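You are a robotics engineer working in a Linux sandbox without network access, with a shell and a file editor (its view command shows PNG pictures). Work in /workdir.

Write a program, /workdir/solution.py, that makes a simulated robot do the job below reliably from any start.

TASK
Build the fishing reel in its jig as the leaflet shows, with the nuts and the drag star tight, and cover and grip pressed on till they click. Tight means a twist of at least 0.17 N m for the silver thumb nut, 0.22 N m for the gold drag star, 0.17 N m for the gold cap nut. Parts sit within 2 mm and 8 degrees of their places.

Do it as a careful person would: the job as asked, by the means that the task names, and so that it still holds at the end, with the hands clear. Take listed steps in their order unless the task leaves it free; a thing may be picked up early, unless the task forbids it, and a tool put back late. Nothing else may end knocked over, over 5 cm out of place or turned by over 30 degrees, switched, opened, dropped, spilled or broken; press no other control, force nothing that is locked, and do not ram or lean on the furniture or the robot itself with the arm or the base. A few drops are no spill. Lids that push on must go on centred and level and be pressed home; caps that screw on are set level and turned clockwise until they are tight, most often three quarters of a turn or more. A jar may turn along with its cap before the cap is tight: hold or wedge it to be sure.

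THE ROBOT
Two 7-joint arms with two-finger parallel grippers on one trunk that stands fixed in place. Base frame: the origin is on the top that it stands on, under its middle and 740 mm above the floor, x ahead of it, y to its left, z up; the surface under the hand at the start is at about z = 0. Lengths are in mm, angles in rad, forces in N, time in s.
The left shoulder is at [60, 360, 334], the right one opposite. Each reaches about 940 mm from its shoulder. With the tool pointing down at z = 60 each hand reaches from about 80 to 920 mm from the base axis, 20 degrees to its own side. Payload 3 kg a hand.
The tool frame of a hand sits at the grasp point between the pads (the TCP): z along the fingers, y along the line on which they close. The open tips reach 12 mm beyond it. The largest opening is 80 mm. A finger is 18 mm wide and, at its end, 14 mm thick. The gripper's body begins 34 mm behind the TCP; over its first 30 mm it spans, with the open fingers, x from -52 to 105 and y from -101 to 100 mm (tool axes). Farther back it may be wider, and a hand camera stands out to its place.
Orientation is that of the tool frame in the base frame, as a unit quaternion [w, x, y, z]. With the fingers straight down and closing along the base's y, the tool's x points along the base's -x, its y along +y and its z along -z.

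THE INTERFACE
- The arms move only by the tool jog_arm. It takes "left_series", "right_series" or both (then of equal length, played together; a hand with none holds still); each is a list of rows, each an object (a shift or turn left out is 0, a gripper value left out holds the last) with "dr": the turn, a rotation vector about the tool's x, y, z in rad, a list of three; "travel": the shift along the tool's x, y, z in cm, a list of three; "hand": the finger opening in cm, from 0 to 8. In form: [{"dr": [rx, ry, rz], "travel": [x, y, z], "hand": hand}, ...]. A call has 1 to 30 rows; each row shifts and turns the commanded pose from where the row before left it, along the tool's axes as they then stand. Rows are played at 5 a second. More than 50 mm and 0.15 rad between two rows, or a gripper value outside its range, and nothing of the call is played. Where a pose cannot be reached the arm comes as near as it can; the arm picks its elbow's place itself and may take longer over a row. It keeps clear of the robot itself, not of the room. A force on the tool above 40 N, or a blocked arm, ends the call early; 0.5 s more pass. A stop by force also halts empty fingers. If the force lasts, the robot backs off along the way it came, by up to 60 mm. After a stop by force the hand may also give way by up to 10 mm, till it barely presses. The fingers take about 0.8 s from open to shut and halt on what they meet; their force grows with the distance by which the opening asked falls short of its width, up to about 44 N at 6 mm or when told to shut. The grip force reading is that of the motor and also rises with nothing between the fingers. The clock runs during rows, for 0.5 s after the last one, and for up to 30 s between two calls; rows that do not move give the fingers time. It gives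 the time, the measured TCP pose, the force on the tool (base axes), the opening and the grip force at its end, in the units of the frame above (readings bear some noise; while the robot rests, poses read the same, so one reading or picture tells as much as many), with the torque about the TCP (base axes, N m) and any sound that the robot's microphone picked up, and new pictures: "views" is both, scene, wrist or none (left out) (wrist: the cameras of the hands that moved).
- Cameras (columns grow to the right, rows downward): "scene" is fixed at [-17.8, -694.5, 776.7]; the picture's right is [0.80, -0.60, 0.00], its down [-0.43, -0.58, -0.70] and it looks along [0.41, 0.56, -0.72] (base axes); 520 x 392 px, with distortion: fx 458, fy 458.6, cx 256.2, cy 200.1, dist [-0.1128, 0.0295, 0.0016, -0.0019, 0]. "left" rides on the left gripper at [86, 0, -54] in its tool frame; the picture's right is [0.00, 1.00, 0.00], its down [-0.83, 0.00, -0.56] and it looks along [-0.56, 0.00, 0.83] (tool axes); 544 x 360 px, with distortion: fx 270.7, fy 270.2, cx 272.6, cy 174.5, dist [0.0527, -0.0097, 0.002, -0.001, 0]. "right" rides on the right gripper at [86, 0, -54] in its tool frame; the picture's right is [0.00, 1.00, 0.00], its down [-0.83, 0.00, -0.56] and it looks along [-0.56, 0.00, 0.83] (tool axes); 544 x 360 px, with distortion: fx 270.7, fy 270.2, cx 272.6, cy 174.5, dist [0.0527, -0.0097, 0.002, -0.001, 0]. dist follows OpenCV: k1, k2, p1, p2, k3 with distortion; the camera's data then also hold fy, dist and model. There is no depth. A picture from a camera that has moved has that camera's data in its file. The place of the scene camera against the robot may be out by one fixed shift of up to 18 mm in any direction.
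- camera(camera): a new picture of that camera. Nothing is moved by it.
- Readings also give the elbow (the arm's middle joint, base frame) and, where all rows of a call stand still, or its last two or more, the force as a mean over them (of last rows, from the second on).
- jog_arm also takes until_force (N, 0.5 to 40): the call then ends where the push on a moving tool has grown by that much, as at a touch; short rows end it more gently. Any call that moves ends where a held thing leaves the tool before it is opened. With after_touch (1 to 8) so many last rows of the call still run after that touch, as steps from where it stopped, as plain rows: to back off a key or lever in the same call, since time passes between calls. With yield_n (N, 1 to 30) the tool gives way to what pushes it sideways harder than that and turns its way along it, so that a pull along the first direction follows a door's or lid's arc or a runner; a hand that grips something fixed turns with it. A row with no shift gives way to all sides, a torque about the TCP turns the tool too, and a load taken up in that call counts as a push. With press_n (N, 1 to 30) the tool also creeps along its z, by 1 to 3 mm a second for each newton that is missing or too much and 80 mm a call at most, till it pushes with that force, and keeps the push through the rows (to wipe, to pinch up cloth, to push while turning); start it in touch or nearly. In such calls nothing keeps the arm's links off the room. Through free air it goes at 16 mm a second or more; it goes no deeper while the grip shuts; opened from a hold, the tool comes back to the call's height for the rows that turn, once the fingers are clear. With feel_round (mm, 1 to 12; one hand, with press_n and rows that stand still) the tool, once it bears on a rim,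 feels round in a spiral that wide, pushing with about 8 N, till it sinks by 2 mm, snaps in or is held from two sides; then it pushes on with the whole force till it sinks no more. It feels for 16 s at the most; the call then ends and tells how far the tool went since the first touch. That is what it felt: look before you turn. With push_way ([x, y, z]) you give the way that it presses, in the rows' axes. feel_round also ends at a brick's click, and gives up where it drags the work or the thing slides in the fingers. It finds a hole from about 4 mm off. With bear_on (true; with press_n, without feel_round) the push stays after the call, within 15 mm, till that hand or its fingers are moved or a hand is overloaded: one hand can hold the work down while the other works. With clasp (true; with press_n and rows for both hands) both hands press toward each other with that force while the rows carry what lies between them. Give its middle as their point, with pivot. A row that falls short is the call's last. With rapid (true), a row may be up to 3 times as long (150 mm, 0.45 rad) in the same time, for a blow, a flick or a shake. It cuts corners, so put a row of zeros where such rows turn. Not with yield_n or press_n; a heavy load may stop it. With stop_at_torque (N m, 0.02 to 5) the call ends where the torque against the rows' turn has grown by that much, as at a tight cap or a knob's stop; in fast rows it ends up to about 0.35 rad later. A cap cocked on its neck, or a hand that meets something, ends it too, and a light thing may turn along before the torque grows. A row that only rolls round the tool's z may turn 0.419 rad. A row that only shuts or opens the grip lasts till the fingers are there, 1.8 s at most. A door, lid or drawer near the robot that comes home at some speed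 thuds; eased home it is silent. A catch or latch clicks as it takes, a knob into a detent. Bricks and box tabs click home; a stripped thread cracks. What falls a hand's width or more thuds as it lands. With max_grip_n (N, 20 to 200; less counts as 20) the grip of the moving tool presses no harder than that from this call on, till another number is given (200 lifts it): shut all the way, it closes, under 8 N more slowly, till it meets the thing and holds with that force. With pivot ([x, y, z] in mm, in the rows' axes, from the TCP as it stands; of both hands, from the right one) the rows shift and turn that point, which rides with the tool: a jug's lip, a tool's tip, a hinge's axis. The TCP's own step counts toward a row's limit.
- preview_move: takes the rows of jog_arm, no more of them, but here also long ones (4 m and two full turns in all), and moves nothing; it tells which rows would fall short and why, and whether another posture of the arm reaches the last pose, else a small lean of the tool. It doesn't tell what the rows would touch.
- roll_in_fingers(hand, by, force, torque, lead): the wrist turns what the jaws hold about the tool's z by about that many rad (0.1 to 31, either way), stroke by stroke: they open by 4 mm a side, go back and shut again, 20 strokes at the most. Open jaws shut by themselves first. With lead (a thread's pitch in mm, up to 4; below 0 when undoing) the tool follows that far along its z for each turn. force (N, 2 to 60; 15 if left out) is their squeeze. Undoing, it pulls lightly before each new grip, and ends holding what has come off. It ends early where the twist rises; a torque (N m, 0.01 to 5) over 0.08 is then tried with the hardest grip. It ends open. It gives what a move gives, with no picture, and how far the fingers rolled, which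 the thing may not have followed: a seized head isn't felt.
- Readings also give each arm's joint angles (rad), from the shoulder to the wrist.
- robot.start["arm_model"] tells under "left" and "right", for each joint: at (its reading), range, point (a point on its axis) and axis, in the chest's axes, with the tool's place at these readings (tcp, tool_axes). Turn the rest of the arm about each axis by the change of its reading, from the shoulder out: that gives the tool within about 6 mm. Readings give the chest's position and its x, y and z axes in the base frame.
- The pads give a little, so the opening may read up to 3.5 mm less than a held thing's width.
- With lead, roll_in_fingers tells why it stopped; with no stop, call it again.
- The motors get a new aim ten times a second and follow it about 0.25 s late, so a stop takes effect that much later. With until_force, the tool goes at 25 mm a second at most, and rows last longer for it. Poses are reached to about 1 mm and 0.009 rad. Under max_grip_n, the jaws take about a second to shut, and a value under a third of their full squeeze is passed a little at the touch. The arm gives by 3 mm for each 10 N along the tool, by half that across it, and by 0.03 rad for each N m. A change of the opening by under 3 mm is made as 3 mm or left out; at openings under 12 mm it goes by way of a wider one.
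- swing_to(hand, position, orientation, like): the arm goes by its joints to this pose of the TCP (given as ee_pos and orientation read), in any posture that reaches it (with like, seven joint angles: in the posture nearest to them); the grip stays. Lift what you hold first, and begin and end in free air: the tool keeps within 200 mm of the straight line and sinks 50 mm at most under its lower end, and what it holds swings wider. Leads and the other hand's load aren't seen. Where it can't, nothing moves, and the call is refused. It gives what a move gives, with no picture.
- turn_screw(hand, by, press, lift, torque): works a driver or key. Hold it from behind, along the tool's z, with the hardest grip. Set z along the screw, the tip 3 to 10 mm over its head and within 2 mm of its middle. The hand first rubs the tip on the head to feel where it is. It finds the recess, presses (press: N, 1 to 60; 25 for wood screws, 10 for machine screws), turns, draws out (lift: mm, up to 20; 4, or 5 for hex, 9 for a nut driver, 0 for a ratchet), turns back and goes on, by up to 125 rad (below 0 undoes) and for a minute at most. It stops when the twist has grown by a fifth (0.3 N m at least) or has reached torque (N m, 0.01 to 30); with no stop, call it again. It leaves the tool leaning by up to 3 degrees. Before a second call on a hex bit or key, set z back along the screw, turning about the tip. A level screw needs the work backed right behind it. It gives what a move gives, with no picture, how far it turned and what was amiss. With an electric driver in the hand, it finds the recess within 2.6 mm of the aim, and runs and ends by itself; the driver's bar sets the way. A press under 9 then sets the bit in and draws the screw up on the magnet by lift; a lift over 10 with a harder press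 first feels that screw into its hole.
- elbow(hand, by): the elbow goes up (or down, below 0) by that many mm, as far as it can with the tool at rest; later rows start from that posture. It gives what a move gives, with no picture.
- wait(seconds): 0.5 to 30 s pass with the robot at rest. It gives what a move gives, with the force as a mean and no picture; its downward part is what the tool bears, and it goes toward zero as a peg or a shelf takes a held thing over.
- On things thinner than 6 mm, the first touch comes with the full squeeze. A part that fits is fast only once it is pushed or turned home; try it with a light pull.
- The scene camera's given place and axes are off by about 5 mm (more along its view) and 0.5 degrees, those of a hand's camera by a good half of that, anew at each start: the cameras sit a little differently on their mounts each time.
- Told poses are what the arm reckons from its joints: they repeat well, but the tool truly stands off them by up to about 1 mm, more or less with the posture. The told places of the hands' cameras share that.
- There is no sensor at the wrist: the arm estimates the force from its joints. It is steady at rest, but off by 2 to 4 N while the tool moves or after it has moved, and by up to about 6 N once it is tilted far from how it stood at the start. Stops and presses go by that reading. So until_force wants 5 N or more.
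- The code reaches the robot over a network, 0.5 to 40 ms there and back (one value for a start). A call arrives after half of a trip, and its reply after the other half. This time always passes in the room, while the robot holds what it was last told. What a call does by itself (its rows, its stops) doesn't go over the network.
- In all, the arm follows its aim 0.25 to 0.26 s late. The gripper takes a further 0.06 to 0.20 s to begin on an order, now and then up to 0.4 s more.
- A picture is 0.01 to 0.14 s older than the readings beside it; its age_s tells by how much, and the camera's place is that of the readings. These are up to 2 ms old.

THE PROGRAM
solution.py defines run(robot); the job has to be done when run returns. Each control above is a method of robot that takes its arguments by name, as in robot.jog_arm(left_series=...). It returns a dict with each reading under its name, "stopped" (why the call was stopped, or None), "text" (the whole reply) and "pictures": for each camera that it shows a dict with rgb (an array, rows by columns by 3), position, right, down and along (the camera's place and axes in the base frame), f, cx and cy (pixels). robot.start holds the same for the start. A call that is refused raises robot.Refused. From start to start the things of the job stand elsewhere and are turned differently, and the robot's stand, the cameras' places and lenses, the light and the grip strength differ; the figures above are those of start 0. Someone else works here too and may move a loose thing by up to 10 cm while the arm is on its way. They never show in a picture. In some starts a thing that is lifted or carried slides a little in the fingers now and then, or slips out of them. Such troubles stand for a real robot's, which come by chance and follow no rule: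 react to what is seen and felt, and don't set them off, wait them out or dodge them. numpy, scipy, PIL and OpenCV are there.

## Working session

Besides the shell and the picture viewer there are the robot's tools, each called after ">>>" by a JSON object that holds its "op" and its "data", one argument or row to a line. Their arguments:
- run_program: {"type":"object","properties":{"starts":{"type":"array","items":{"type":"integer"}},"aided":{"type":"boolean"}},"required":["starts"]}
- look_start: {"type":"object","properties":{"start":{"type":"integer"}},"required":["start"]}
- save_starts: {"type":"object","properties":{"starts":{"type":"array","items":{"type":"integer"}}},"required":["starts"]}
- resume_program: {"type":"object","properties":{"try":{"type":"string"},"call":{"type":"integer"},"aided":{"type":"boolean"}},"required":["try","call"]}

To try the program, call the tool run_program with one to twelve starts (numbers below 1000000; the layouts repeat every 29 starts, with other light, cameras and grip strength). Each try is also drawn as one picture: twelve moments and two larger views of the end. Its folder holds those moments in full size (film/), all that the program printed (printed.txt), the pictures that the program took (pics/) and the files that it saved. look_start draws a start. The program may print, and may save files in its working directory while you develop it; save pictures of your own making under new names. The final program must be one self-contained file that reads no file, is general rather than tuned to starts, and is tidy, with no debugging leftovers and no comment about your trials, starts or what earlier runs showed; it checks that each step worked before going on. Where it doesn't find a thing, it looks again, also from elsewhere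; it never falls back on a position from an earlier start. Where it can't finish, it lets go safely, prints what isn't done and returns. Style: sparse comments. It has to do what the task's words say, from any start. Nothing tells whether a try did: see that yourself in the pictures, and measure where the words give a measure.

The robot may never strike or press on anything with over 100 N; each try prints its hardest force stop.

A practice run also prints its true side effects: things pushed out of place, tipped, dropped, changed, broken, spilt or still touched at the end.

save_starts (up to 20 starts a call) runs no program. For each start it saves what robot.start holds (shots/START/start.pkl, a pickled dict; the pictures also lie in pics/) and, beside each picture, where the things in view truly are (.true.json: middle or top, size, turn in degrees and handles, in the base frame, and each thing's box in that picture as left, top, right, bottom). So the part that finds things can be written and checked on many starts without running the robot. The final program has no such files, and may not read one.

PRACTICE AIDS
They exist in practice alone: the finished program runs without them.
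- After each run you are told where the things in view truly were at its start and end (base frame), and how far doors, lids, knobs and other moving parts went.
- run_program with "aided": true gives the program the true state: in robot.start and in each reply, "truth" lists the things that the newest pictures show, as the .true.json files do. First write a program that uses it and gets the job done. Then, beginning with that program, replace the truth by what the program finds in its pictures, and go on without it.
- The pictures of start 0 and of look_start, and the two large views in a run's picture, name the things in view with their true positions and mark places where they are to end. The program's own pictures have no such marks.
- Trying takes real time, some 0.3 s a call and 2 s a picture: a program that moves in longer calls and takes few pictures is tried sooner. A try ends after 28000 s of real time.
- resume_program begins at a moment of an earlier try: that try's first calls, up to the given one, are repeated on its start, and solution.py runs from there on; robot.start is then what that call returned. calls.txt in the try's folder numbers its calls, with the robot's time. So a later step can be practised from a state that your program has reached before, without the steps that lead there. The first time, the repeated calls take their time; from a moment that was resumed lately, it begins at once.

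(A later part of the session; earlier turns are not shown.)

```bash
cd /workdir/dev; cat view.py hand.py kin.py room.py
```

```text
def sample(image, pixels, how=cv2.INTER_LINEAR):
    return cv2.remap(image, pixels.astype(np.float32), None, how, borderMode=cv2.BORDER_REPLICATE)


def blur(image, sigma):
    return cv2.GaussianBlur(image.astype(np.float32), (0, 0), sigma)


def above(value, level, width):
    return np.clip((value - level) / (2 * width) + 0.5, 0, 1)


def white_of(picture):
    """The camera's colour cast, read from the open grey fingers in the picture's corners."""
    corners = np.log(blur(picture["rgb"], 1.5) + 6)[-25:, np.r_[:60, -60:0]].reshape(-1, 3)
    grey = corners[corners.mean(1) >= np.median(corners.mean(1))].mean(0)
    return np.exp(np.clip(grey - grey.mean(), -0.12, 0.12)).astype(np.float32)


class View:
    """One picture of a hand camera."""

    def __init__(self, picture, hand, tool, gap, mount, white):
        self.hand, self.tool, self.gap, self.mount = hand, tool, gap, mount
        self.rgb, self.white = picture["rgb"], white
        self.size = np.array(self.rgb.shape[1::-1])
        self.focal = np.array([picture["f"], picture.get("fy", picture["f"])])
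        self.centre = np.array([picture["cx"], picture["cy"]])
        self.dist = np.array(picture.get("dist", np.zeros(5)), float)
        axes = Rotation.from_matrix(np.c_[picture["right"], picture["down"], picture["along"]]).as_matrix()
        self.told = pose(picture["position"], axes)
        self.tone = np.log(blur(self.rgb, 0.6) / white + 14) @ np.float32([[0.33, 1.3, 0.6], [0.34, -1.3, 0.6], [0.33, 0, -1.2]])
        self.bare = np.pad(np.ones(self.size[::-1] - 4, np.uint8), 2)
        self.free = self.bare

    @property
    def frame(self):
        return self.told @ self.mount

    @property
    def eye(self):
        return self.frame[:3, 3]

    def project(self, points):
        return self.pixels(apply(inv(self.frame), points))

    def pixels(self, p):
        depth = np.maximum(p[..., 2], 1e-3)
        x, y = np.clip(p[..., 0] / depth, -1.5, 1.5), np.clip(p[..., 1] / depth, -1.5, 1.5)
        k1, k2, p1, p2, k3 = self.dist.tolist()
        r = x * x + y * y
        radial = 1 + r * (k1 + r * (k2 + r * k3))
        bent = [x * radial + 2 * p1 * x * y + p2 * (r + 2 * x * x), y * radial + 2 * p2 * x * y + p1 * (r + 2 * y * y)]
        return np.stack(bent, -1) * self.focal.astype(p.dtype) + self.centre.astype(p.dtype)

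    def rays(self, pixels):
        plain = (np.reshape(pixels, (-1, 1, 2)).astype(float) - self.centre) / self.focal
        plain = cv2.undistortPoints(plain, np.eye(3), self.dist)[:, 0]
        return unit(np.c_[plain, np.ones(len(plain))]) @ self.frame[:3, :3].T

    def cells(self, pixels):
        """Row and column of each pixel; those outside the picture get its rim, which is never free."""
        index = np.clip(pixels + 0.5, 0, self.size - 1).astype(np.int32)
        return index[..., 1], index[..., 0]

    def frames(self, points, radius=0.0):
        """Whether balls round these points reach into the picture."""
        p = apply(inv(self.frame), points)
        return (np.abs(p[..., :2]) < p[..., 2:] * self.size / self.focal / 2 + radius).all(-1) & (p[..., 2] > 0)

    def shows(self, points):
        return (self.free[self.cells(self.project(points))] > 0) & self.frames(points)

    def cover(self, mask, points, margin):
        """Blank the outline of a convex cloud of points."""
        p = apply(inv(self.frame), points)
        if not self.frames(points).all():
            ends = p[::max(1, len(p) // 8)]
            p = np.vstack([p, np.linspace(ends[:, None], ends[None], 25).reshape(-1, 3)])
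        p = p[p[:, 2] > 5]
        if len(p):
            outline = cv2.convexHull(np.round(self.pixels(p)).astype(np.int32))
            cv2.fillConvexPoly(mask, outline, 0)
            if margin:
                cv2.polylines(mask, [outline], True, 0, 2 * margin)

    def screen(self, things, target=None):
        """Leave out the pixels of these things, or only of their pieces that may hide the target."""
        self.free = self.bare.copy()
        limit, level = (np.linalg.norm(target.middle - self.eye), target.points[:, 2].min() + 2) if target else (np.inf, -np.inf)
        for thing in things:
            if thing.kind.endswith("board") or not self.frames(thing.middle, 1.5 * thing.shape.radius):
                continue
            for cloud in thing.shape.clouds[thing.shape.slab:]:
                cloud = apply(thing.pose, cloud)
                if np.linalg.norm(cloud.mean(0) - self.eye) < limit and cloud[:, 2].max() > level:
                    self.cover(self.free, cloud, round(1.5 + thing.shape.cell))

    @cached_property
    def evidence(self):
        """Per pixel, from -100 to 100: each material facing up and facing aside, then edges of 8 slants."""
        light = np.log(blur(self.rgb, 0.6) / self.white + 8)
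        red, blue, light = light[..., 0] - light[..., 1], light[..., 2] - light[..., 1], light.mean(2)
        mat = above(-red, 0.08, 0.03) * above(red, -0.45, 0.1) * above(blue, -0.3, 0.05)
        wood = above(red, 0.1, 0.03) * above(-blue, 0.2, 0.04) * above(blue, -0.6, 0.05)
        ground = (mat + wood)[::4, ::4] + 1e-3
        level = blur(ground * (light - 0.33 * wood)[::4, ::4], 10) / blur(ground, 10)
        light = light - cv2.resize(level, self.size)
        grey = above(-np.hypot(red + 0.01, np.minimum(blue, np.maximum(blue - 0.08, 0))), -0.085, 0.035)
        bright, dark = above(light, 0.6, 0.15), above(-light, 0.75, 0.25)
        gold = above(red, -0.03, 0.05) * np.maximum(above(-blue, 0.6, 0.06), above(-blue, 0.17, 0.05) * above(light, 0.72, 0.08))
        braid = above(-red, 0.45, 0.1)
        silver = np.maximum(grey * above(light, 0.2, 0.15), bright * (1 - gold) * above(blue, -0.17, 0.04))
        black = np.maximum(grey * above(-light, -0.7, 0.15), 0.8 * dark * (1 - gold) * (1 - braid))
        plain = (mat + wood) * above(light - 0.33 * wood, -0.3, 0.15)
        maps = [2 * gold - 1, np.maximum(2 * gold - 1, 0.6 * dark - 0.6),
                2 * silver - 1, np.maximum(grey, silver) * 0.8 - 0.2 * plain - np.maximum(gold, braid),
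                2 * black - 1, 2 * black - 1, 2 * braid - 1, np.maximum(2 * braid - 1, dark - 1),
                wood - mat, np.maximum(wood - mat, dark - 1), 1 - 2 * mat, 1 - 2 * (mat + wood)]
        across, down = (cv2.Sobel(self.tone, -1, i, 1 - i, scale=0.125) for i in (1, 0))
        xx, xy, yy = ((a * b).sum(2) for a, b in ((across, across), (across, down), (down, down)))
        for angle in np.arange(8) * np.pi / 8:
            c, s = np.float32([np.cos(angle), np.sin(angle)])
            steep = np.sqrt(np.maximum(c * c * xx + 2 * c * s * xy + s * s * yy, 0))
            steep = np.maximum(steep - 1.2 * np.sqrt(np.maximum(xx + yy - steep ** 2, 0)) - 0.015, 0)
            maps.append(1.6 * blur(steep / (steep + 0.08), 0.6) - 0.35)
        return np.dstack([(100 * np.clip(layer, -1, 1)).astype(np.int8) for layer in maps])

    def edge_offsets(self, pixels, normals, reach):
        """Distance along each normal to the likeliest edge, and how strong that edge is."""
        steps = np.arange(-reach - 1, reach + 1.1, 0.5)
        across = normals[:, ::-1] * [1, -1]
        line = pixels[:, None] + steps[:, None] * normals[:, None]
        profile = sum(sample(self.tone, line + s * across[:, None], cv2.INTER_CUBIC) for s in (-1, 0, 1)) / 3
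        slope = np.linalg.norm(profile[:, 2:] - profile[:, :-2], axis=2)
        left, mid, right = slope[:, :-2], slope[:, 1:-1], slope[:, 2:]
        steps = steps[2:-2]
        merit = np.where((mid >= left) & (mid >= right), mid / (mid + 0.15), 0) * np.exp(-0.7 * (steps / reach) ** 2)
        pick = np.arange(len(pixels)), merit.argmax(1)
        shift = 0.25 * (right[pick] - left[pick]) / np.maximum(2 * mid[pick] - left[pick] - right[pick], 1e-6)
        return steps[pick[1]] + np.clip(shift, -0.25, 0.25), mid[pick] * (merit[pick] > 0)
CAMERA, CAMERA_AXIS = np.array([86.0, 0, -54]), unit(np.array([-0.563, 0, 0.826]))

# Boxes in the tool frame: middle, half sizes, pitch. A finger's y counts from its pad.
BODY_BOXES = [((0, 0, -44), (18.5, 103, 10), 0), ((0, 0, -65), (21, 104, 11), 0), ((0, 0, -97), (25, 104, 21), 0),
              ((-40, 0, -64), (13, 16.5, 19), 0), ((93, 0, -67), (13, 13, 13), -0.6), ((55, 0, -86), (33, 5, 5), -0.35),
              ((0, 22, -143), (46, 70, 28), 0)]
FINGER_BOXES = [((0, 7.8, 2.1), (9.2, 7.8, 10.1), 0), ((0, 15, -14), (10, 7, 6), 0), ((0, 19, -27), (10.5, 7, 7), 0)]
CORNERS = np.argwhere(np.ones((2, 2, 2))) * 2.0 - 1
BODY_CORNERS = np.vstack([CORNERS * half @ turn(Y * pitch).T + middle for middle, half, pitch in BODY_BOXES])


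def box_distance(points, boxes):
    least = np.full(points.shape[:-1], np.inf, np.float32)
    for middle, half, pitch in boxes:
        x, y, z = (points[..., i] - np.float32(middle[i]) for i in range(3))
        if pitch:
            c, s = np.float32([np.cos(pitch), np.sin(pitch)])
            x, z = c * x - s * z, s * x + c * z
        x, y, z = (np.abs(v) - np.float32(h) for v, h in zip((x, y, z), half))
        outside = np.sqrt(np.maximum(x, 0) ** 2 + np.maximum(y, 0) ** 2 + np.maximum(z, 0) ** 2)
        least = np.minimum(least, outside + np.minimum(np.maximum(np.maximum(x, y), z), 0))
    return least


def hand_distance(points, gap):
    """Distance of points in the tool frame from the hand."""
    beside = points.copy()
    beside[..., 1] = np.abs(points[..., 1]) - gap / 2
    return np.minimum(box_distance(points, BODY_BOXES), box_distance(beside, FINGER_BOXES))


def finger_clouds(gap):
    return [(CORNERS * half + middle + Y * gap / 2) * [1, side, 1] for middle, half, _ in FINGER_BOXES for side in (1, -1)]


def into_tools(tools, points):
    return ((points - tools[:, None, :3, 3]) @ tools[:, :3, :3]).astype(np.float32)


def from_tools(tools, points):
    return points @ tools[:, :3, :3].mT + tools[:, None, :3, 3]


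def link_balls(chain, q):
    """The arm as balls: the first 6 stand with the base, then come upper arm, elbow, forearm and wrist."""
    tool, p, a = chain.forward(q)
    shoulder, elbow, wrist = p[:, 0], p[:, 3], p[:, 4]
    foot, bend = shoulder * [1, 1, 0], wrist + unit(a[:, 4]) * ((elbow - wrist) * a[:, 4]).sum(1, keepdims=True)
    balls = [(foot + [-10, 0, 30], 88), (foot + Z * 100, 75), (foot + Z * 175, 62), (foot + Z * 250, 68),
             (shoulder + 55 * a[:, 1], 66), (shoulder - 55 * a[:, 1], 66)]
    balls += [(shoulder + t * (p[:, 2] - shoulder), 64) for t in (0.35, 0.6, 0.85)]
    balls += [(elbow + s * a[:, 3], 62) for s in (-50, 50)]
    balls += [(wrist + t * (bend - wrist), 60) for t in (0.9, 0.7, 0.5, 0.3)]
    balls += [(wrist + s * a[:, 5], 54) for s in (-45, 45)]
    balls += [(tool[:, :3, 3] - d * tool[:, :3, 2], 48) for d in (185, 240)]
    return tool, np.stack([b[0] for b in balls], 1), np.array([b[1] for b in balls], float)


def view_poses(target, distances, slopes, headings):
    """Tool poses whose camera looks at the target, sloping from the vertical."""
    tools = []
    for distance, slope, heading in product(distances, slopes, headings):
        rot = turn(Z * deg(heading)) @ turn(Y * (np.arcsin(-CAMERA_AXIS[0]) - deg(slope))) @ DOWN
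        tools.append(pose(target - rot @ (CAMERA + distance * CAMERA_AXIS), rot))
    return np.array(tools)
class Chain:
    """Kinematics of one arm, for batches of postures."""

    def __init__(self, model, chest_pos, chest_axes):
        axes = np.array(chest_axes, float)
        self.at = np.array(model["at"])
        self.low, self.high = np.array(model["range"]).T
        self.point = np.array(model["point"]) @ axes + chest_pos
        self.axis = unit(np.array(model["axis"]) @ axes)
        self.tool = pose(np.array(model["tcp"]) @ axes + chest_pos, (np.array(model["tool_axes"]) @ axes).T)

    def forward(self, q):
        """Tool poses, and the place and axis of each joint."""
        q = np.atleast_2d(q)
        rot, shift = np.tile(np.eye(3), (len(q), 1, 1)), np.zeros((len(q), 3))
        points, axes = [], []
        for j in range(7):
            points.append(rot @ self.point[j] + shift)
            axes.append(rot @ self.axis[j])
            k, a = skew(self.axis[j]), (q[:, j] - self.at[j])[:, None, None]
            rot = rot @ (np.eye(3) + np.sin(a) * k + (1 - np.cos(a)) * (k @ k))
            shift = points[-1] - rot @ self.point[j]
        tool = np.tile(np.eye(4), (len(q), 1, 1))
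        tool[:, :3, :3] = rot @ self.tool[:3, :3]
        tool[:, :3, 3] = rot @ self.tool[:3, 3] + shift
        return tool, np.stack(points, 1), np.stack(axes, 1)

    def slack(self, q):
        return np.minimum(q - self.low, self.high - q)

    def solve(self, goals, seed=None, swivel=None, rounds=45):
        """Postures for tool poses and their distance from the joint stops (below 0: out of reach)."""
        goals = np.reshape(goals, (-1, 4, 4))
        q = self.guess(goals, swivel) if seed is None else np.array(np.broadcast_to(seed, (len(goals), 7)))
        for i in range(rounds):
            tool, points, axes = self.forward(q)
            miss = np.hstack([(goals[:, :3, 3] - tool[:, :3, 3]) / 300, rotvec(goals[:, :3, :3] @ tool[:, :3, :3].mT)])
            jac = np.concatenate([np.cross(axes, tool[:, None, :3, 3] - points) / 300, axes], 2).mT
            ease = np.clip(self.slack(q) / 0.25, 0.02, 1)[:, :, None]
            inverse = ease * jac.mT @ np.linalg.inv(jac @ (ease * jac.mT) + 1e-4 * np.eye(6))
            wish = np.zeros_like(q)
            if i < rounds - 6:
                wish = 0.5 * (np.exp((self.low - q) / 0.2) - np.exp((q - self.high) / 0.2))
                if swivel is not None:
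                    wish[:, 2] += 0.3 * (swivel - q[:, 2])
            step = wish + (inverse @ (miss - (jac @ wish[..., None])[..., 0])[..., None])[..., 0]
            step /= np.maximum(1, np.abs(step).max(1, keepdims=True) / 0.35)
            q = np.clip(q + step, self.low, self.high)
        return q, np.where(np.linalg.norm(miss, axis=1) < 0.002, self.slack(q).min(1), -1)

    def guess(self, goals, swivel):
        reach = goals[:, :3, 3] - 200 * goals[:, :3, 2] - self.point[0]
        q = np.tile([0, -0.2, 0, 2.3, 0, 1.1, 0.0], (len(goals), 1))
        q[:, 0] = np.arctan2(reach[:, 1], np.maximum(reach[:, 0], 30)) * self.axis[0, 2] - 0.8 * swivel
        q[:, 2] = swivel
        tool, _, axes = self.forward(q)
        x, want = tool[:, :3, 0], goals[:, :3, 0]
        roll = np.arctan2((np.cross(x, want) * axes[:, 6]).sum(1), (x * want).sum(1))
        middle = (self.low[6] + self.high[6]) / 2
        q[:, 6] = np.clip(middle + wrap(roll - middle), self.low[6] + 0.1, self.high[6] - 0.1)
        return q
def within(points, cloud, margin):
    """Those of the points that lie in the box round the cloud."""
    for axis in (2, 1, 0):
        points = points[(points[:, axis] > cloud[..., axis].min() - margin) & (points[:, axis] < cloud[..., axis].max() + margin)]
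    return points


class Thing:
    def __init__(self, kind, place, score=0.0):
        self.kind, self.shape, self.pose, self.score = kind, shape_of(kind), place, score

    @property
    def middle(self):
        return apply(self.pose, self.shape.middle)

    @property
    def points(self):
        return apply(self.pose, self.shape.shell)

    def touches(self, other):
        return (np.linalg.norm(self.middle - other.middle) < self.shape.radius + other.shape.radius + 3
                and cKDTree(other.points).query(self.points[::2], distance_upper_bound=3.5)[0].min() < 3.5)

    def meets(self, other):
        """Whether a good part of either body lies within the other's outline."""
        return any((apply(inv(b.pose) @ a.pose, a.shape.skin[::5]) @ b.shape.facets[:, :3].T + b.shape.facets[:, 3] < 3)
                   .all(1).mean() > 0.3 for a, b in ((self, other), (other, self)) if np.linalg.norm(a.middle - b.middle) < 90)


class Room:
    """What is known to stand on the bench."""

    def __init__(self):
        self.jig = self.leaflet = None
        self.trunk, self.boards, self.parts, self.built = [Thing("post", pose())], [], [], []
        self.mat = np.array([[0.0, -500], [630, 590]])

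    def things(self, without=()):
        return [t for t in (self.jig, self.leaflet, *self.trunk, *self.boards, *self.parts, *self.built)
                if t and t not in without]

    def remove(self, thing):
        for group in (self.parts, self.built):
            group[:] = [t for t in group if t is not thing]

    def seats(self, kind):
        board, spots = SEATS.get(kind, (0, []))
        return apply(self.boards[board].pose, np.reshape(spots, (-1, 3)))

    def floor(self, points, margin=0.0):
        """Height of the flat top under each point."""
        height = np.zeros(points.shape[:-1])
        for slab in filter(None, (*self.boards, self.jig)):
            (dx, dy, top), local = slab.shape.clouds[0].max(0), np.abs(apply(inv(slab.pose), points))
            height = np.maximum(height, top * ((local[..., 0] < dx + margin) & (local[..., 1] < dy + margin)))
        return height

    def plain_floor(self, thing, same):
        """The height on which a thing must rest squarely, if it has nothing to lean on."""
        for seat in self.seats(thing.kind):
            if np.linalg.norm(thing.middle - thing.shape.middle - seat) < 3.5:
                return None if any(thing.touches(t) for t in self.parts if t is not same) else seat[2]
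        heights = np.r_[self.floor(thing.points, 2), self.floor(thing.points, -2)]
        if np.ptp(heights) == 0 and not any(thing.touches(t) for t in self.things([same])):
            return heights[0]

    def wall_distance(self, points):
        return np.minimum(self.mat[1, 0] - points[..., 0], self.mat[1, 1] - points[..., 1])

    def on_bench(self, points):
        return ((points[..., :2] > self.mat[0]) & (points[..., :2] < self.mat[1])).all(-1)

    def points(self, without=()):
        return np.vstack([thing.points for thing in self.things(without)])

    def hand_room(self, tools, gap, points, cap=20.0):
        """For each tool pose: the hand's distance from things and walls, and its height over the flat tops."""
        room, over = np.full((2, len(tools)), cap)
        for boxes, corners, spare in ((BODY_BOXES, BODY_CORNERS, 1), (FINGER_BOXES, np.vstack(finger_clouds(gap)), 0)):
            corners = from_tools(tools, corners)
            over = np.minimum(over, (corners[..., 2] - self.floor(corners, 2)).min(1) - spare)
            room = np.minimum(room, self.wall_distance(corners).min(1) - 5)
            around = within(points, corners, cap)
            for i in range(0, len(tools) if len(around) else 0, 16):
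                near = within(around, corners[i:i + 16], cap)
                if len(near):
                    near = into_tools(tools[i:i + 16], near[::2] if spare and len(near) > 600 else near)
                    if not spare:
                        near[..., 1] = np.abs(near[..., 1]) - gap / 2
                    room[i:i + 16] = np.minimum(room[i:i + 16], box_distance(near, boxes).min(1) - spare)
        return room, over
```

```bash
cd /workdir/dev; cat arm.py match.py
```

```text
CLUTTER, GENTLE = 110.0, 20


class Trouble(Exception):
    """A step did not go as planned."""


class Refusal(Trouble):
    """The robot turned a call down and did not move."""


class Arm:
    def __init__(self, robot, readings, hand, room):
        self.robot, self.readings, self.hand, self.room = robot, readings, hand, room
        self.side = 1 if hand == "left" else -1
        self.chain = Chain(readings["arm_model"][hand], np.array(readings["chest position"]), readings["chest axes"])
        self.aim = self.tool
        self.mount, self.white = np.eye(4), white_of(readings["pictures"][hand])
        room.trunk.append(Thing("arm base", pose(self.chain.point[0] * [1, 1, 0])))
        self.other = self.load = self.load_pose = self.load_seen = self.load_gap = self.load_down = None
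        self.shut, self.clicks, self.shunned = False, 0, []
        rests = [pose([x, y * self.side, z], DOWN) for x, y, z in ((320, 360, 660), (390, 330, 380), (330, 40, 380))]
        self.rests = self.chain.solve(np.array(rests), swivel=0.0)[0]
        self.home = self.rests[0]

    def read(self, name):
        return np.array(self.readings[f"{self.hand}_{name}"])

    @property
    def tool(self):
        return pose(self.read("ee_pos"), Rotation.from_quat(self.read("orientation"), scalar_first=True).as_matrix())

    @property
    def joints(self):
        return self.read("joint angles")

    @property
    def gap(self):
        return float(self.read("finger_gap"))

    @property
    def parked(self):
        return np.abs(self.joints - self.home).max() < 0.15

    def call(self, name, **arguments):
        try:
            reply = getattr(self.robot, name)(**arguments)
        except self.robot.Refused as refusal:
            raise Refusal(f"{name} was refused: {refusal}") from None
        self.readings.update(reply)
        self.clicks += any(sound in str(reply.get("heard")) for sound in ("snap", "click"))
        return reply

    def look(self):
        picture = self.call("camera", camera=self.hand)["pictures"][self.hand]
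        view = View(picture, self.hand, self.tool, self.gap, self.mount, self.white)
        clouds = [apply(self.tool, cloud) for cloud in finger_clouds(self.gap)] + [apply(self.other.tool, BODY_CORNERS)]
        for arm, count in ((self, 13), (self.other, 19)):
            _, balls, radii = link_balls(arm.chain, arm.joints)
            clouds += [ball + radius * OUTLOOKS[::5] for ball, radius in zip(balls[0, 1:count], radii[1:])]
        for cloud in clouds:
            view.cover(view.bare, cloud, 3)
        return view

    def path(self, goals, step, twist):
        poses = [self.aim]
        for goal in goals:
            at = poses[-1]
            shift, rot = goal[:3, 3] - at[:3, 3], rotvec(at[:3, :3].T @ goal[:3, :3])
            n = int(max(1, np.ceil(np.linalg.norm(shift) / step - 0.01), np.ceil(np.linalg.norm(rot) / twist)))
            share = np.arange(1, n + 1)[:, None] / n
            poses += list(pose(at[:3, 3] + share * shift, at[:3, :3] @ turn(share * rot)))
        return np.array(poses)

    def jog(self, *goals, step=30.0, twist=0.14, rest=0, **options):
        """Straight moves through the goals; the reply tells whether they were stopped."""
        poses = self.path(goals, step, twist)
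        frames = poses @ pose(options.get("pivot", (0, 0, 0)))
        rows = [{"dr": rotvec(move[:3, :3]).tolist(), "travel": (move[:3, 3] / 10).tolist()} for move in inv(frames[:-1]) @ frames[1:]]
        rows += [{"travel": [0, 0, 0]}] * rest
        for i in range(0, len(rows), 30):
            reply = self.call("jog_arm", **{f"{self.hand}_series": rows[i:i + 30]}, **options)
            if reply["stopped"]:
                poses = self.path(goals, 0.2, 0.003)
                poses = poses[[np.linalg.norm((poses - self.tool)[:, :3] * [60, 60, 60, 1], axis=(1, 2)).argmin()]]
                break
        self.aim = poses[-1]
        if "measured" in (reply["stopped"] or "") or "press_n" in options or np.linalg.norm((self.aim - self.tool)[:3, 3]) > 15:
            self.aim = self.tool
        self.mind_load()
        return reply

    def move(self, *goals, **options):
        reply = self.jog(*goals, **options)
        if reply["stopped"] or np.linalg.norm(self.tool[:3, 3] - goals[-1][:3, 3]) > 4:
            raise Trouble(f"the {self.hand} arm did not get through: {reply['stopped'] or 'out of reach'}")

    def grip(self, gap, force=GENTLE):
        self.call("jog_arm", **{f"{self.hand}_series": [{"hand": float(np.clip(gap, 0, 80)) / 10}]}, max_grip_n=force)
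        self.shut = gap == 0

    @property
    def lost_load(self):
        return bool(self.load) and self.gap < self.load_gap - 2

    def mind_load(self):
        if self.lost_load:
            raise Trouble(f"the {self.load.kind} slipped out")

    def link_room(self, q, beside):
        """Distance of the arm from the walls, the tall things, itself and the other arm."""
        tools, balls, radii = link_balls(self.chain, q)
        moving, size = balls[:, 6:], radii[6:]
        room = [(np.minimum(self.room.wall_distance(moving), moving[..., 2] - 10) - size).min(1) - 5]
        tall = self.room.points([self.load])
        tall = tall[tall[:, 2] > 40]
        room.append((cKDTree(tall).query(moving, distance_upper_bound=150)[0] - size).min(1))
        own = np.linalg.norm(balls[:, 13:, None] - balls[:, None, :7], axis=3) - radii[13:, None] - radii[:7]
        room.append(own.min((1, 2)) - 40)
        reach = hand_distance(into_tools(tools, balls[:, :15]), self.gap) - radii[:15]
        room.append(np.minimum(reach[:, :11].min(1), reach[:, 11:].min(1) + 12))
        far_tool, far, far_radii = link_balls(self.other.chain, beside)
        far = np.vstack([far[0], apply(far_tool[0], np.array([[0, -65, -70], [0, 65, -70], [85, 0, -65], [0, 0, -20]]))])
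        far_radii = np.r_[far_radii, 58, 58, 32, 55]
        room.append((np.linalg.norm(moving[:, :, None] - far, axis=3) - size[:, None] - far_radii).min((1, 2)) - 28)
        room.append((hand_distance(into_tools(tools, far), self.gap) - far_radii).min(1) - 28)
        return np.min(room, 0)

    def postures(self, goals, swivels=(0.0, 0.6, -0.6, 1.2, -1.2)):
        """A posture for each tool pose, and its cost (infinite where there is none)."""
        best, cost = np.zeros((len(goals), 7)), np.full(len(goals), np.inf)
        for swivel in swivels:
            todo = np.flatnonzero(cost > 0.3 + abs(swivel) / 2)
            if not len(todo):
                break
            q, slack = self.chain.solve(goals[todo], swivel=swivel)
            room = self.link_room(q, self.other.home)
            new = abs(swivel) / 2 + 6 * np.maximum(0, 0.25 - slack) + np.maximum(0, 25 - room) / 12
            new += np.maximum(0, 300 - np.linalg.norm((goals[todo, :3, 3] - self.chain.point[0])[:, :2], axis=1)) / 50
            new += sum(8 * (np.abs(q - bad)[:, :6].max(1) < 0.3) for bad in self.shunned)
            new[(slack < 0.04) | (room < 2)] = np.inf
            better = new < cost[todo]
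            best[todo[better]], cost[todo[better]] = q[better], new[better]
        return best, cost

    def tool_room(self, tools):
        """Distance of the hand and its load from the things on the bench."""
        points = self.room.points([self.load])
        room = np.minimum(*self.room.hand_room(tools, self.gap, points))
        if self.load:
            held = from_tools(tools @ self.load_pose, self.load.shape.shell[::3])
            room = np.minimum(room, cKDTree(points).query(held, distance_upper_bound=30)[0].min(1) - 2)
            room = np.minimum(room, np.minimum(held[..., 2] - self.room.floor(held, 3), self.room.wall_distance(held)).min(1))
        return room

    def free_room(self, q, beside):
        return np.minimum(self.tool_room(self.chain.forward(q)[0]), self.link_room(q, beside) + 8)

    def route(self, goal):
        """Postures between which the arm can swing clear of everything, ending with the goal."""
        nodes = [self.joints, goal, *self.rests]
        for q in nodes[:2]:
            tool = self.chain.forward(q)[0][0]
            out = unit((tool[:3, 3] - self.chain.point[0]) * [1, 1, 0])
            lifted = [shifted(tool, up * Z + far * out) for up, far in product((50, 130, 230), (-50, 0, 60, 140))]
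            lifted += [shifted(tool, -back * tool[:3, 2]) for back in (50, 130)]
            found, slack = self.chain.solve(np.array(lifted), q, rounds=25)
            nodes += list(found[slack > 0.03])
        nodes = np.array(nodes)
        room = self.free_room(nodes, self.other.joints)
        keep = (room > 12) | (np.arange(len(nodes)) < 2)
        nodes, need = nodes[keep], np.minimum(room[keep] - 1.5, 15)
        tools = self.chain.forward(nodes)[0]
        lowest = from_tools(tools @ self.load_pose, self.load.shape.corners)[..., 2].min(1) if self.load else np.inf
        depth = np.clip(CLUTTER - np.minimum(tools[:, 2, 3] - 15, lowest), 0, 30)
        across = np.linalg.norm(tools[:, None, :2, 3] - tools[:, :2, 3], axis=2)
        length, checked = np.linalg.norm(nodes[:, None] - nodes, axis=2) + 0.6 + across * (depth[:, None] + depth) / 2500, set()
        while True:
            total, before = dijkstra(length, indices=0, return_predecessors=True)
            if np.isinf(total[1]):
                raise Trouble(f"the {self.hand} arm has no free way")
            path = [1]
            while path[0]:
                path.insert(0, before[path[0]])
            for a, b in set(zip(path, path[1:])) - checked:
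                tools = self.chain.forward(nodes[[a, b]])[0]
                n = int(4 + np.linalg.norm(tools[0, :3, 3] - tools[1, :3, 3]) / 12 + np.abs(nodes[a] - nodes[b]).max() * 10)
                ends = np.minimum(np.arange(n)[:, None] * [1, -1] + [0, n - 1], 8) * 1.5 + need[[a, b]]
                between = self.free_room(np.linspace(nodes[a], nodes[b], n), self.other.joints)
                if (between < np.minimum(ends.min(1) - 1.5, 15)).any():
                    length[a, b] = length[b, a] = 0
                    break
                checked.add((a, b))
            else:
                return nodes[path[1:]]

    def travel(self, q, tool=None):
        """Swing to the posture; one that cannot be got to is shunned from then on."""
        self.shunned.append(q)
        stops = []
        for node in self.route(q):
            last = stops[-1] if stops else self.joints
            n = int(np.ceil(np.abs(node - last)[:6].max() / 0.9 + 1e-6))
            stops += list(np.linspace(last, node, n + 1)[1:])
        for stop in stops:
            way = self.chain.forward(np.linspace(self.joints, stop, 6)[1:])[0]
            if tool is not None and stop is stops[-1]:
                way[-1] = tool
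            try:
                self.swing(way[-1], stop)
            except Refusal:
                self.move(*way)
        self.shunned.pop()

    def swing(self, goal, q):
        reply = self.call("swing_to", hand=self.hand, position=goal[:3, 3].tolist(), like=q.tolist(),
                          orientation=Rotation.from_matrix(goal[:3, :3]).as_quat(scalar_first=True).tolist())
        self.aim = self.tool if reply["stopped"] else goal
        if reply["stopped"]:
            raise Trouble(f"the {self.hand} arm was stopped: {reply['stopped']}")
        self.mind_load()

    def park(self):
        if not self.parked:
            self.travel(self.home)
RANDOM = np.random.default_rng(1)


def match(shape, places, view):
    """For each place: the evidence that the picture gives, the most it could give, and how much is in free view."""
    local, n = (inv(view.frame) @ places).astype(np.float32), shape.detail
    rot, shift = local[:, :3, :3], local[:, None, :3, 3]
    eyes = -(shift @ rot)[:, 0] - shape.middle
    outlooks, which = np.unique((eyes @ OUTLOOKS.T).argmax(1), return_inverse=True)
    rows = np.array([shape.sketch(o) for o in outlooks])[which]
    points = rows[..., :3] @ rot.mT + shift
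    tip, way = points[:, n:], rows[:, n:, 3:6] @ rot.mT
    way = way[..., :2] * tip[..., 2:] - tip[..., :2] * way[..., 2:]
    slant = np.round(np.arctan2(way[..., 0], -way[..., 1]) * (8 / np.pi)).astype(int) % 8
    aside = (rows[:, :n, 3:6] @ places[:, 2, :3, None].astype(np.float32))[..., 0] < 0.55
    layer = np.hstack([2 * rows[:, :n, 6].astype(int) + aside, 12 + slant])
    row, column = view.cells(view.pixels(points))
    weight = rows[..., 7] * view.free[row, column]
    best = np.where(layer == 2 * SILVER + 1, 0.3, 1)
    return (weight * view.evidence[row, column, layer]).sum(1) / 100, (weight * best).sum(1), weight.sum(1) / rows[..., 7].sum(1)


def tally(shape, places, views):
    total, middles = np.zeros((3, len(places))), from_tools(places, shape.middle[None])[:, 0]
    for view in views:
        near, batch = np.flatnonzero(view.frames(middles, shape.radius)), 50000 // shape.detail
        for i in range(0, len(near), batch):
            total[:, near[i:i + batch]] += match(shape, places[near[i:i + batch]], view)
    return total


def gain(shape, places, views):
    evidence, _, shown = tally(shape, places, views)
    return evidence / (shown + 0.7)


def jolted(places, centre, spread, count):
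    """Random neighbours of each place, turned about its own centre."""
    places = np.repeat(places, count, 0)
    noise = RANDOM.normal(size=(len(places), 6)) * spread * RANDOM.uniform(0.2, 1.3, (len(places), 1))
    centres = places[:, :3, :3] @ centre + places[:, :3, 3]
    places[:, :3, :3] = turn(noise[:, 3:]) @ places[:, :3, :3]
    places[:, :3, 3] = centres + noise[:, :3] - places[:, :3, :3] @ centre
    return places


def climb(score, places, centre, spread, rounds=9, keep=8):
    """The best place that a narrowing random search finds near the given ones, and its score."""
    scores = score(places)
    for scale in np.geomspace(1, 0.12, rounds):
        best = np.argsort(-scores)[:keep]
        fresh = jolted(places[best], centre, scale * np.array(spread), 100 // len(best))
        places, scores = np.vstack([places[best], fresh]), np.r_[scores[best], score(fresh)]
    return places[scores.argmax()], scores.max()


def edge_terms(shape, place, view, reach):
    """The model's edge points in view, their offsets to the picture's edges, weights, and pixels per mm of shift."""
    index = shape.seen_edges(apply(inv(place), view.eye))[0]
    index = index[view.shows(apply(place, shape.point[index]))]
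    points = apply(place, shape.point[index])
    if not len(index):
        return points, np.zeros(0), np.zeros(0), points, np.zeros(0)
    pixels = view.project(points)
    slopes = np.stack([view.project(points + 0.01 * axis) - pixels for axis in (X, Y, Z)], 1) / 0.01
    along = (shape.tangent[index] @ place[:3, :3].T)[:, None] @ slopes
    normals = unit(along[:, 0])[:, ::-1] * [1, -1]
    offsets, strength = view.edge_offsets(pixels, normals, reach)
    span = np.minimum(shape.length[index] * np.linalg.norm(along[:, 0], axis=1) / 2, 1)
    weights = span * strength / (strength + 0.12) / (1 + (offsets / (0.25 * reach + 0.1)) ** 2)
    return points, offsets, weights, (slopes @ normals[..., None])[..., 0], span


def refine(shape, place, views, spread, reaches=(4, 3, 2, 1.5, 1.5), slack=0.3, mount_spread=None, axes=None):
    """Fit the model's edges to the pictures; each picture may be off by the slack, and the camera's mount may move."""
    slack, spread = np.broadcast_to(slack, len(views)), np.array(spread, float)
    free = np.r_[spread, np.zeros(6) if mount_spread is None else mount_spread, np.repeat(slack, 3)]
    stiffness, moved = 1 / np.maximum(free, 1e-6) ** 2, np.zeros(len(free))
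    for reach in reaches:
        normal, pull = np.diag(stiffness), -stiffness * moved
        frame = pose(apply(place, shape.middle)) if axes is None else axes
        for k, view in enumerate(views):
            own = slice(12 + 3 * k, 15 + 3 * k)
            points, offsets, weights, slope, _ = edge_terms(shape, shifted(place, moved[own]), view, reach)
            jac = np.zeros((len(points), len(free)))
            jac[:, own] = slope
            jac[:, :3], jac[:, 3:6] = (v @ frame[:3, :3] for v in (slope, np.cross(points - frame[:3, 3], slope)))
            jac[:, 6:9], jac[:, 9:12] = (-v @ view.frame[:3, :3] for v in (slope, np.cross(points - view.eye, slope)))
            normal += jac.T @ (jac * weights[:, None])
            pull += jac.T @ (weights * offsets)
        step = np.linalg.solve(normal, pull)
        moved += step
        place = frame @ pose(step[:3], turn(step[3:6])) @ inv(frame) @ place
        if mount_spread is not None:
            views[0].mount[:] = views[0].mount @ pose(step[6:9], turn(step[9:12]))
    return place
```

```bash
cd /workdir/dev; cat find.py scout.py
```

```text
FLAT = np.array([1, 1, 0, 0, 0, 0.01])


def total(shape, places, views):
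    return tally(shape, places, views)[0]


def find_fixture(kind, xs, ys, yaws, views, stance=np.eye(4)):
    shape, grid = shape_of(kind), lattice(xs, ys, deg(yaws)).reshape(-1, 3)
    places = pose(grid * [1, 1, 0]) @ spin(grid[:, 2]) @ stance
    place, _ = climb(lambda p: total(shape, p, views), places, np.zeros(3), 10 * FLAT, 14)
    return Thing(kind, refine(shape, place, views, 8 * FLAT, (8, 8, 6, 6, 4, 3, 2, 1.5), 0.7))


def find_mat(views, centre):
    """The corners of the mat: walls stand at its far and left sides."""
    reach, corners = np.arange(0, 900, 3), np.zeros((2, 2))
    for corner, axis, sign, across in ((1, 0, 1, 450), (1, 1, 1, 150), (0, 1, -1, 150)):
        cells = lattice(sign * reach, np.arange(-across, across, 10), [0])[:, :, 0][..., [axis, 1 - axis, 2]] + centre
        other = sum(view.evidence[view.cells(view.project(cells))][..., 2 * OTHER + 1] * 1.0 * view.shows(cells) for view in views)
        corners[corner, axis] = centre[axis] + sign * reach[np.cumsum(other.sum(1)).argmin()]
    return corners


def quality(thing, views):
    """How well the pictures bear the thing out, and in how many of them it shows."""
    evidence, most, shown = tally(thing.shape, thing.pose[None], views)[:, 0]
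    return evidence / max(most, 1), shown


def convincing(part, views):
    faint = part.kind == "black washer" or part.kind == "pillar" and abs(part.pose[2, 2]) > 0.8
    fit, shown = quality(part, views)
    return fit > (0.15 if faint else 0.4) and shown > 0.4


def sharpness(shape, place, views):
    """How closely the model's edges lie on those of the pictures."""
    terms = [edge_terms(shape, place, view, 1.5) for view in views]
    return sum(t[2].sum() for t in terms) / max(sum(t[4].sum() for t in terms), 1)


def likeness(kind, place, views):
    return sharpness(shape_of(kind), place, views) + 0.5 * quality(Thing(kind, place), views)[0]


def turned_to_holes(place, views, centre, angles):
    """The head plate turned about a point of its own, so that its holes lie on those in the pictures."""
    rings = np.vstack([np.c_[circle(r, *at), np.full(20, 10)] for at in LONG_RODS + SHORT_RODS for r in (1.3, 4.4)])
    places, worth = place @ pose([*centre, 0]) @ spin(deg(angles)) @ inv(pose([*centre, 0])), np.zeros(len(angles))
    for view in views:
        cells = view.cells(view.project(from_tools(places, rings).reshape(-1, 4, 2, 20, 3)))
        step = np.linalg.norm(np.median(np.diff(view.tone[cells], axis=2)[:, :, 0], 2), axis=2) * view.free[cells].all((2, 3))
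        worth += (step / (step + 0.5)).sum(1)
    return places[worth.argmax()] if worth.max() > np.median(worth) + 1 else place


def calibrate(jig, views):
    """Fit the jig and the place of one hand's camera to each other."""
    mount, fits = views[0].mount, []

    def for_mounts(mounts):
        return sum(match(jig.shape, view.frame @ inv(view.told @ mounts) @ place, view)[0] for view in views)

    for quarter in range(4):
        place, mount[:] = jig.pose @ spin(quarter * np.pi / 2), np.eye(4)
        for size in (1, 0.5):
            place = climb(lambda p: total(jig.shape, p, views), place[None], np.zeros(3), 3 * size * FLAT, 6)[0]
            mount[:] = climb(for_mounts, mount[None].copy(), np.zeros(3), size * np.array([2, 2, 3, 0.004, 0.004, 0.004]), 6)[0]
        place = refine(jig.shape, place, views, 3 * FLAT, (4, 3, 3, 2, 2, 1.5, 1.5, 1.5), 0.3, (3, 3, 5, 0.01, 0.01, 0.01))
        fits.append((sharpness(jig.shape, place, views), place, mount.copy()))
    fit, jig.pose, mount[:] = max(fits, key=lambda f: f[0])
    return fit


def guesses(shape, usual, views, room, count):
    """Random resting places that put a point of the body on a pixel of its material."""
    downs = shape.rests[RANDOM.integers(len(shape.rests), size=count)]
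    downs[:count // 2] = usual
    stood = unit(np.cross(downs, -Z) + 1e-6 * X) * np.arccos(-downs[:, 2:])
    leans = RANDOM.normal(size=(count, 3)) * [0.25, 0.25, 0] * RANDOM.integers(2, size=(count, 1))
    rots = turn(leans) @ turn(RANDOM.uniform(0, 7, (count, 1)) * Z) @ turn(stood)
    picks = RANDOM.integers(len(shape.skin), size=(count, 24))
    picks = picks[np.arange(count), np.minimum(shape.skin_normal[picks] @ rots[:, 2, :, None], 0.6).argmax(1)[:, 0]]
    spots, lowest = (rots @ shape.skin[picks, :, None])[..., 0], (rots[:, 2] @ shape.corners.T).min(1)
    places = []
    for material in np.unique(shape.skin_material):
        found = [np.argwhere((view.evidence[..., 2 * material] > 20) & (view.free > 0)) for view in views]
        owner, pixels = np.repeat(np.arange(len(views)), [len(f) for f in found]), np.vstack(found)[:, ::-1]
        ours = np.flatnonzero(shape.skin_material[picks] == material)
        drawn = RANDOM.integers(max(len(pixels), 1), size=len(ours))
        for k in np.unique(owner[drawn] if len(pixels) else []):
            which, eye, rays = ours[owner[drawn] == k], views[k].eye, views[k].rays(pixels[drawn[owner[drawn] == k]])
            height = points = spots[which, 2] - lowest[which]
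            for _ in range(2):
                points = eye + rays * ((height - eye[2]) / np.minimum(rays[:, 2], -0.1))[:, None]
                height = spots[which, 2] - lowest[which] + room.floor(points) + RANDOM.exponential(2, len(which))
            places.append(pose(points - spots[which], rots[which])[room.on_bench(points)])
    return np.vstack(places + [np.zeros((0, 4, 4))])


def merit(kind, places, views, room):
    """The pictures' evidence for each place, less a share where the body would float, sink or lean."""
    shape = shape_of(kind)
    corners = from_tools(places, shape.corners[::max(1, len(shape.corners) // 30)])
    gap = (corners[..., 2] - room.floor(corners, -3)).min(1)
    lean = np.arccos(np.clip((-places[:, 2, :3] @ np.vstack([shape.rests, -Z]).T).max(1), -1, 1))
    doubt = 0.03 * np.maximum(-gap - 1, 0) + 0.01 * np.maximum(gap - 1, 0) + lean * shape.high[2] / 250
    doubt += 0.02 * np.minimum(tilt_of(places), 1.5) + ~room.on_bench(corners).all(1)
    evidence, most, shown = tally(shape, places, views)
    return (evidence - doubt * most) / (shown + 0.7)


def settle(part, views, room, slack=0.4):
    """Fit a loose part's edges; one that has nothing to lean on, or all but rests on a face, is set square."""
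    shape = part.shape
    part.pose = refine(shape, part.pose, views, (2, 2, 2, 0.15, 0.15, 0.15), slack=slack)
    down = max(np.vstack([shape.rests, -Z]), key=lambda d: -part.pose[2, :3] @ d)
    square = Thing(part.kind, pose(part.middle, align(part.pose[:3, :3] @ down, -Z)) @ pose(-part.middle) @ part.pose)
    floor = room.plain_floor(square, part)
    lean = np.arccos(np.clip(-part.pose[2, :3] @ down, -1, 1))
    if np.abs(down).max() > 0.999 and lean < (0.05 if floor is None else 0.3):
        if floor is not None:
            square.pose[2, 3] += floor - apply(square.pose, shape.corners)[:, 2].min()
        part.pose = refine(shape, square.pose, views, (1, 1, 1 if floor is None else 0.2, 0, 0, 0.1), (3, 2, 1.5, 1.5), slack)
    if part.kind == "head plate":
        part.pose = turned_to_holes(part.pose, views, (0, 0), np.arange(-180, 180))
    part.score = merit(part.kind, part.pose[None], views, room)[0] * (0.3 + sharpness(shape, part.pose, views))
    return part


def seated(kind, views, room, near):
    """Parts that stand on their pegs on the boards: there is no doubt what they are."""
    found = []
    for seat in room.seats(kind):
        part = Thing(kind, pose(seat))
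        if near is None or np.linalg.norm(part.middle - near) < 30:
            part.pose = climb(lambda p: total(part.shape, p, views), part.pose[None], np.zeros(3), 1.5 * FLAT, 5)[0]
            if quality(part, views)[0] > 0.1:
                found.append(settle(part, views, room))
                part.score += 1000
    return found


def candidates(kind, views, room, number, near):
    shape, found = shape_of(kind), seated(kind, views, room, near)
    places = guesses(shape, usual_down(kind), views, room, 4000)
    middles = from_tools(places, shape.middle[None])[:, 0]
    scores = merit(kind, places, views, room)
    if near is not None:
        scores[np.linalg.norm(middles - near, axis=1) > 15 + shape.radius / 2] = -np.inf
    for _ in range(number):
        if not (scores > 0).any():
            break
        close = np.linalg.norm(middles - middles[scores.argmax()], axis=1) < max(16, 0.7 * shape.radius)
        own = [view for view in views if view.frames(middles[scores.argmax()], shape.radius)]
        spread, fits = np.repeat([2 + shape.radius / 12, 0.25], 3), []
        for group in (close & (tilt_of(places) < 0.8), close & (tilt_of(places) >= 0.8)):
            if group.any():
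                fits.append(climb(lambda p: merit(kind, p, own, room), places[group], shape.middle, spread, 12))
        found += [settle(Thing(kind, place), own, room) for place, score in fits if score > 0.7 * max(f[1] for f in fits)]
        scores[close] = -np.inf
    return [part for part in found if not any(part.meets(t) for t in (room.leaflet, *room.trunk, *room.parts))
            and convincing(part, views)]


def find_parts(kinds, views, room, near=None):
    """The likeliest place for each of these parts, among what the pictures show and nothing known explains."""
    for view in views:
        view.screen(room.things())
        outside = np.ones_like(view.free)
        view.cover(outside, lattice(*(room.mat + [[0, 15], [0, 0]]).T, [0, 25]).reshape(-1, 3), 0)
        view.free[outside > 0] = 0
    found = [thing for kind in set(kinds) for thing in candidates(kind, views, room, 2 if kind in LARGE else 6, near)]
    found, sites = sorted(found, key=lambda t: -t.score), []
    table = np.zeros((len(kinds), len(found) + len(kinds)))
    picks = {}
    for thing in found:
        site = next((i for i, other in enumerate(sites) if thing.meets(other)), len(sites))
        sites += [thing] * (site == len(sites))
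        for row in np.flatnonzero(np.array(kinds) == thing.kind):
            if thing.score > table[row, site]:
                table[row, site], picks[row, site] = thing.score, thing
    return [picks[pair] for pair in zip(*linear_sum_assignment(-table)) if pair in picks]
class Scout:
    """Chooses where the hand cameras look from."""

    def __init__(self, arms, room):
        self.arms, self.room = arms, room

    def sees(self, arm, q, tools, points, screens):
        """For each tool pose, which points its camera has in free view."""
        eyes = from_tools(tools, CAMERA[None])
        p = into_tools(tools, points) - CAMERA
        depth = p @ CAMERA_AXIS
        down = p @ np.cross(CAMERA_AXIS, Y)
        seen = (np.abs(p[..., 1]) < 0.9 * depth) & (down > -0.58 * depth) & (down < 0.24 * depth)
        _, own, radii = link_balls(arm.chain, q)
        far = link_balls(arm.other.chain, arm.other.home)[1][0]
        ways = unit(points - eyes)
        for ball, radius in [*zip(own[:, :11].swapaxes(0, 1), radii), *zip(far[:6], radii)]:
            to_ball = ball.reshape(-1, 1, 3) - eyes
            along = np.clip((to_ball * ways).sum(2), 0, np.linalg.norm(points - eyes, axis=2))
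            seen &= np.linalg.norm(to_ball - along[..., None] * ways, axis=2) > radius
        for thing in screens:
            back = inv(thing.pose)
            for row, eye in zip(seen, eyes):
                row[row] = ~thing.shape.hides(apply(back, points[row]), apply(back, eye[0]))
        return seen

    def stances(self, arm, tools, swivels):
        """Those of the tool poses that the arm can take, with postures and costs."""
        q, cost = arm.postures(tools, swivels)
        ok = np.isfinite(cost)
        if ok.any():
            ok[ok] = arm.free_room(q[ok], arm.other.home) > 12
        return tools[ok], q[ok], cost[ok], ok

    def bench_cells(self):
        cells = np.array(list(product(range(35, 630, 30), range(-570, 700, 30), [10.0])))
        keep = (self.room.wall_distance(cells) > 10) & (np.linalg.norm(cells[:, :2], axis=1) > 65)
        for arm in self.arms:
            keep &= np.linalg.norm((cells - arm.chain.point[0])[:, :2], axis=1) > 105
        beside = apply(inv(self.room.leaflet.pose), cells)
        return cells[keep & self.room.on_bench(cells) & ((beside[:, 0] < -5) | (np.abs(beside[:, 2]) > 215))]

    def survey(self, times=2, offset=0.0):
        """Pictures that show each spot of the bench so many times."""
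        cells, options, seen = self.bench_cells(), [], []
        for arm in self.arms:
            targets = product(np.arange(120, 560, 85) + offset, arm.side * (np.arange(-40, 560, 85) + offset), [0])
            tools = np.vstack([view_poses(t, [310], [3, 22], range(0, 360, 45)) for t in np.array(list(targets))])
            tools, q, cost, _ = self.stances(arm, tools, (0.0,))
            ways = from_tools(tools, CAMERA[None]) - cells
            clear = self.sees(arm, q, tools, cells, [self.room.leaflet, *self.room.trunk])
            seen.append(clear & (np.linalg.norm(ways, axis=2) < 430))
            options += zip([arm] * len(q), tools, q, cost)
        seen, costs = np.vstack(seen), np.array([o[3] for o in options])
        eyes = np.array([apply(o[1], CAMERA) for o in options])
        wanted, chosen = np.full(len(cells), times), []
        while True:
            gain = seen @ np.maximum(wanted, 0) ** 0.5 / (1 + costs / 3)
            best = gain.argmax()
            if gain[best] < 1.5:
                break
            chosen.append(options[best])
            wanted -= seen[best]
            seen[np.linalg.norm(eyes - eyes[best], axis=1) < 70] &= ~seen[best]
        views = []
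        while chosen:
            arm, tool, q, _ = chosen.pop(int(np.argmin([np.linalg.norm(o[2] - o[0].joints) + 9 * o[0].side for o in chosen])))
            views += self.look_from(arm, tool, q)
        return views

    def look_from(self, arm, tool, q):
        try:
            arm.other.park()
            arm.travel(q, tool)
        except Trouble:
            return []
        return [arm.look()]

    def look_at(self, target, distance=150, earlier=(), slope=15, arms=None, without=()):
        """A close picture of the target, from another side than the earlier ones."""
        target, options = np.array(target, float), []
        distances, slopes = distance + np.array([0, 40, 90, 170]), np.clip(slope + np.array([0, -14, 14]), 0, 55)
        tools = view_poses(target, distances, slopes, range(0, 360, 30))
        price = np.array([0.7 * i + 0.3 * (j > 0) for i, j, _ in product(range(4), range(3), range(12))])
        ways = unit(from_tools(tools, CAMERA[None])[:, 0] - target)
        for view in earlier:
            price += 6 * np.maximum(0, deg(45) - np.arccos(np.clip(ways @ unit(view.eye - target), -1, 1)))
        rim = target + np.vstack([12 * np.eye(3), -12 * np.eye(3)[:2]])
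        screens = [t for t in self.room.things(without) if np.linalg.norm(t.middle - target) < 120 + t.shape.radius]
        for arm in arms or self.arms:
            free, q, cost, ok = self.stances(arm, tools, (0.0, 0.7, -0.7))
            if len(q):
                hidden = 1 - self.sees(arm, q, free, rim, screens).mean(1)
                cost += price[ok] + 6 * hidden + 0.15 * np.linalg.norm(q - arm.joints, axis=1)
                options += [(c + 0.4 * (not arm.other.parked), arm, t, p) for c, t, p in zip(cost, free, q)]
        for _, arm, tool, q in sorted(options, key=lambda o: o[0])[:4]:
            for view in self.look_from(arm, tool, q):
                return [view]
        return []
```

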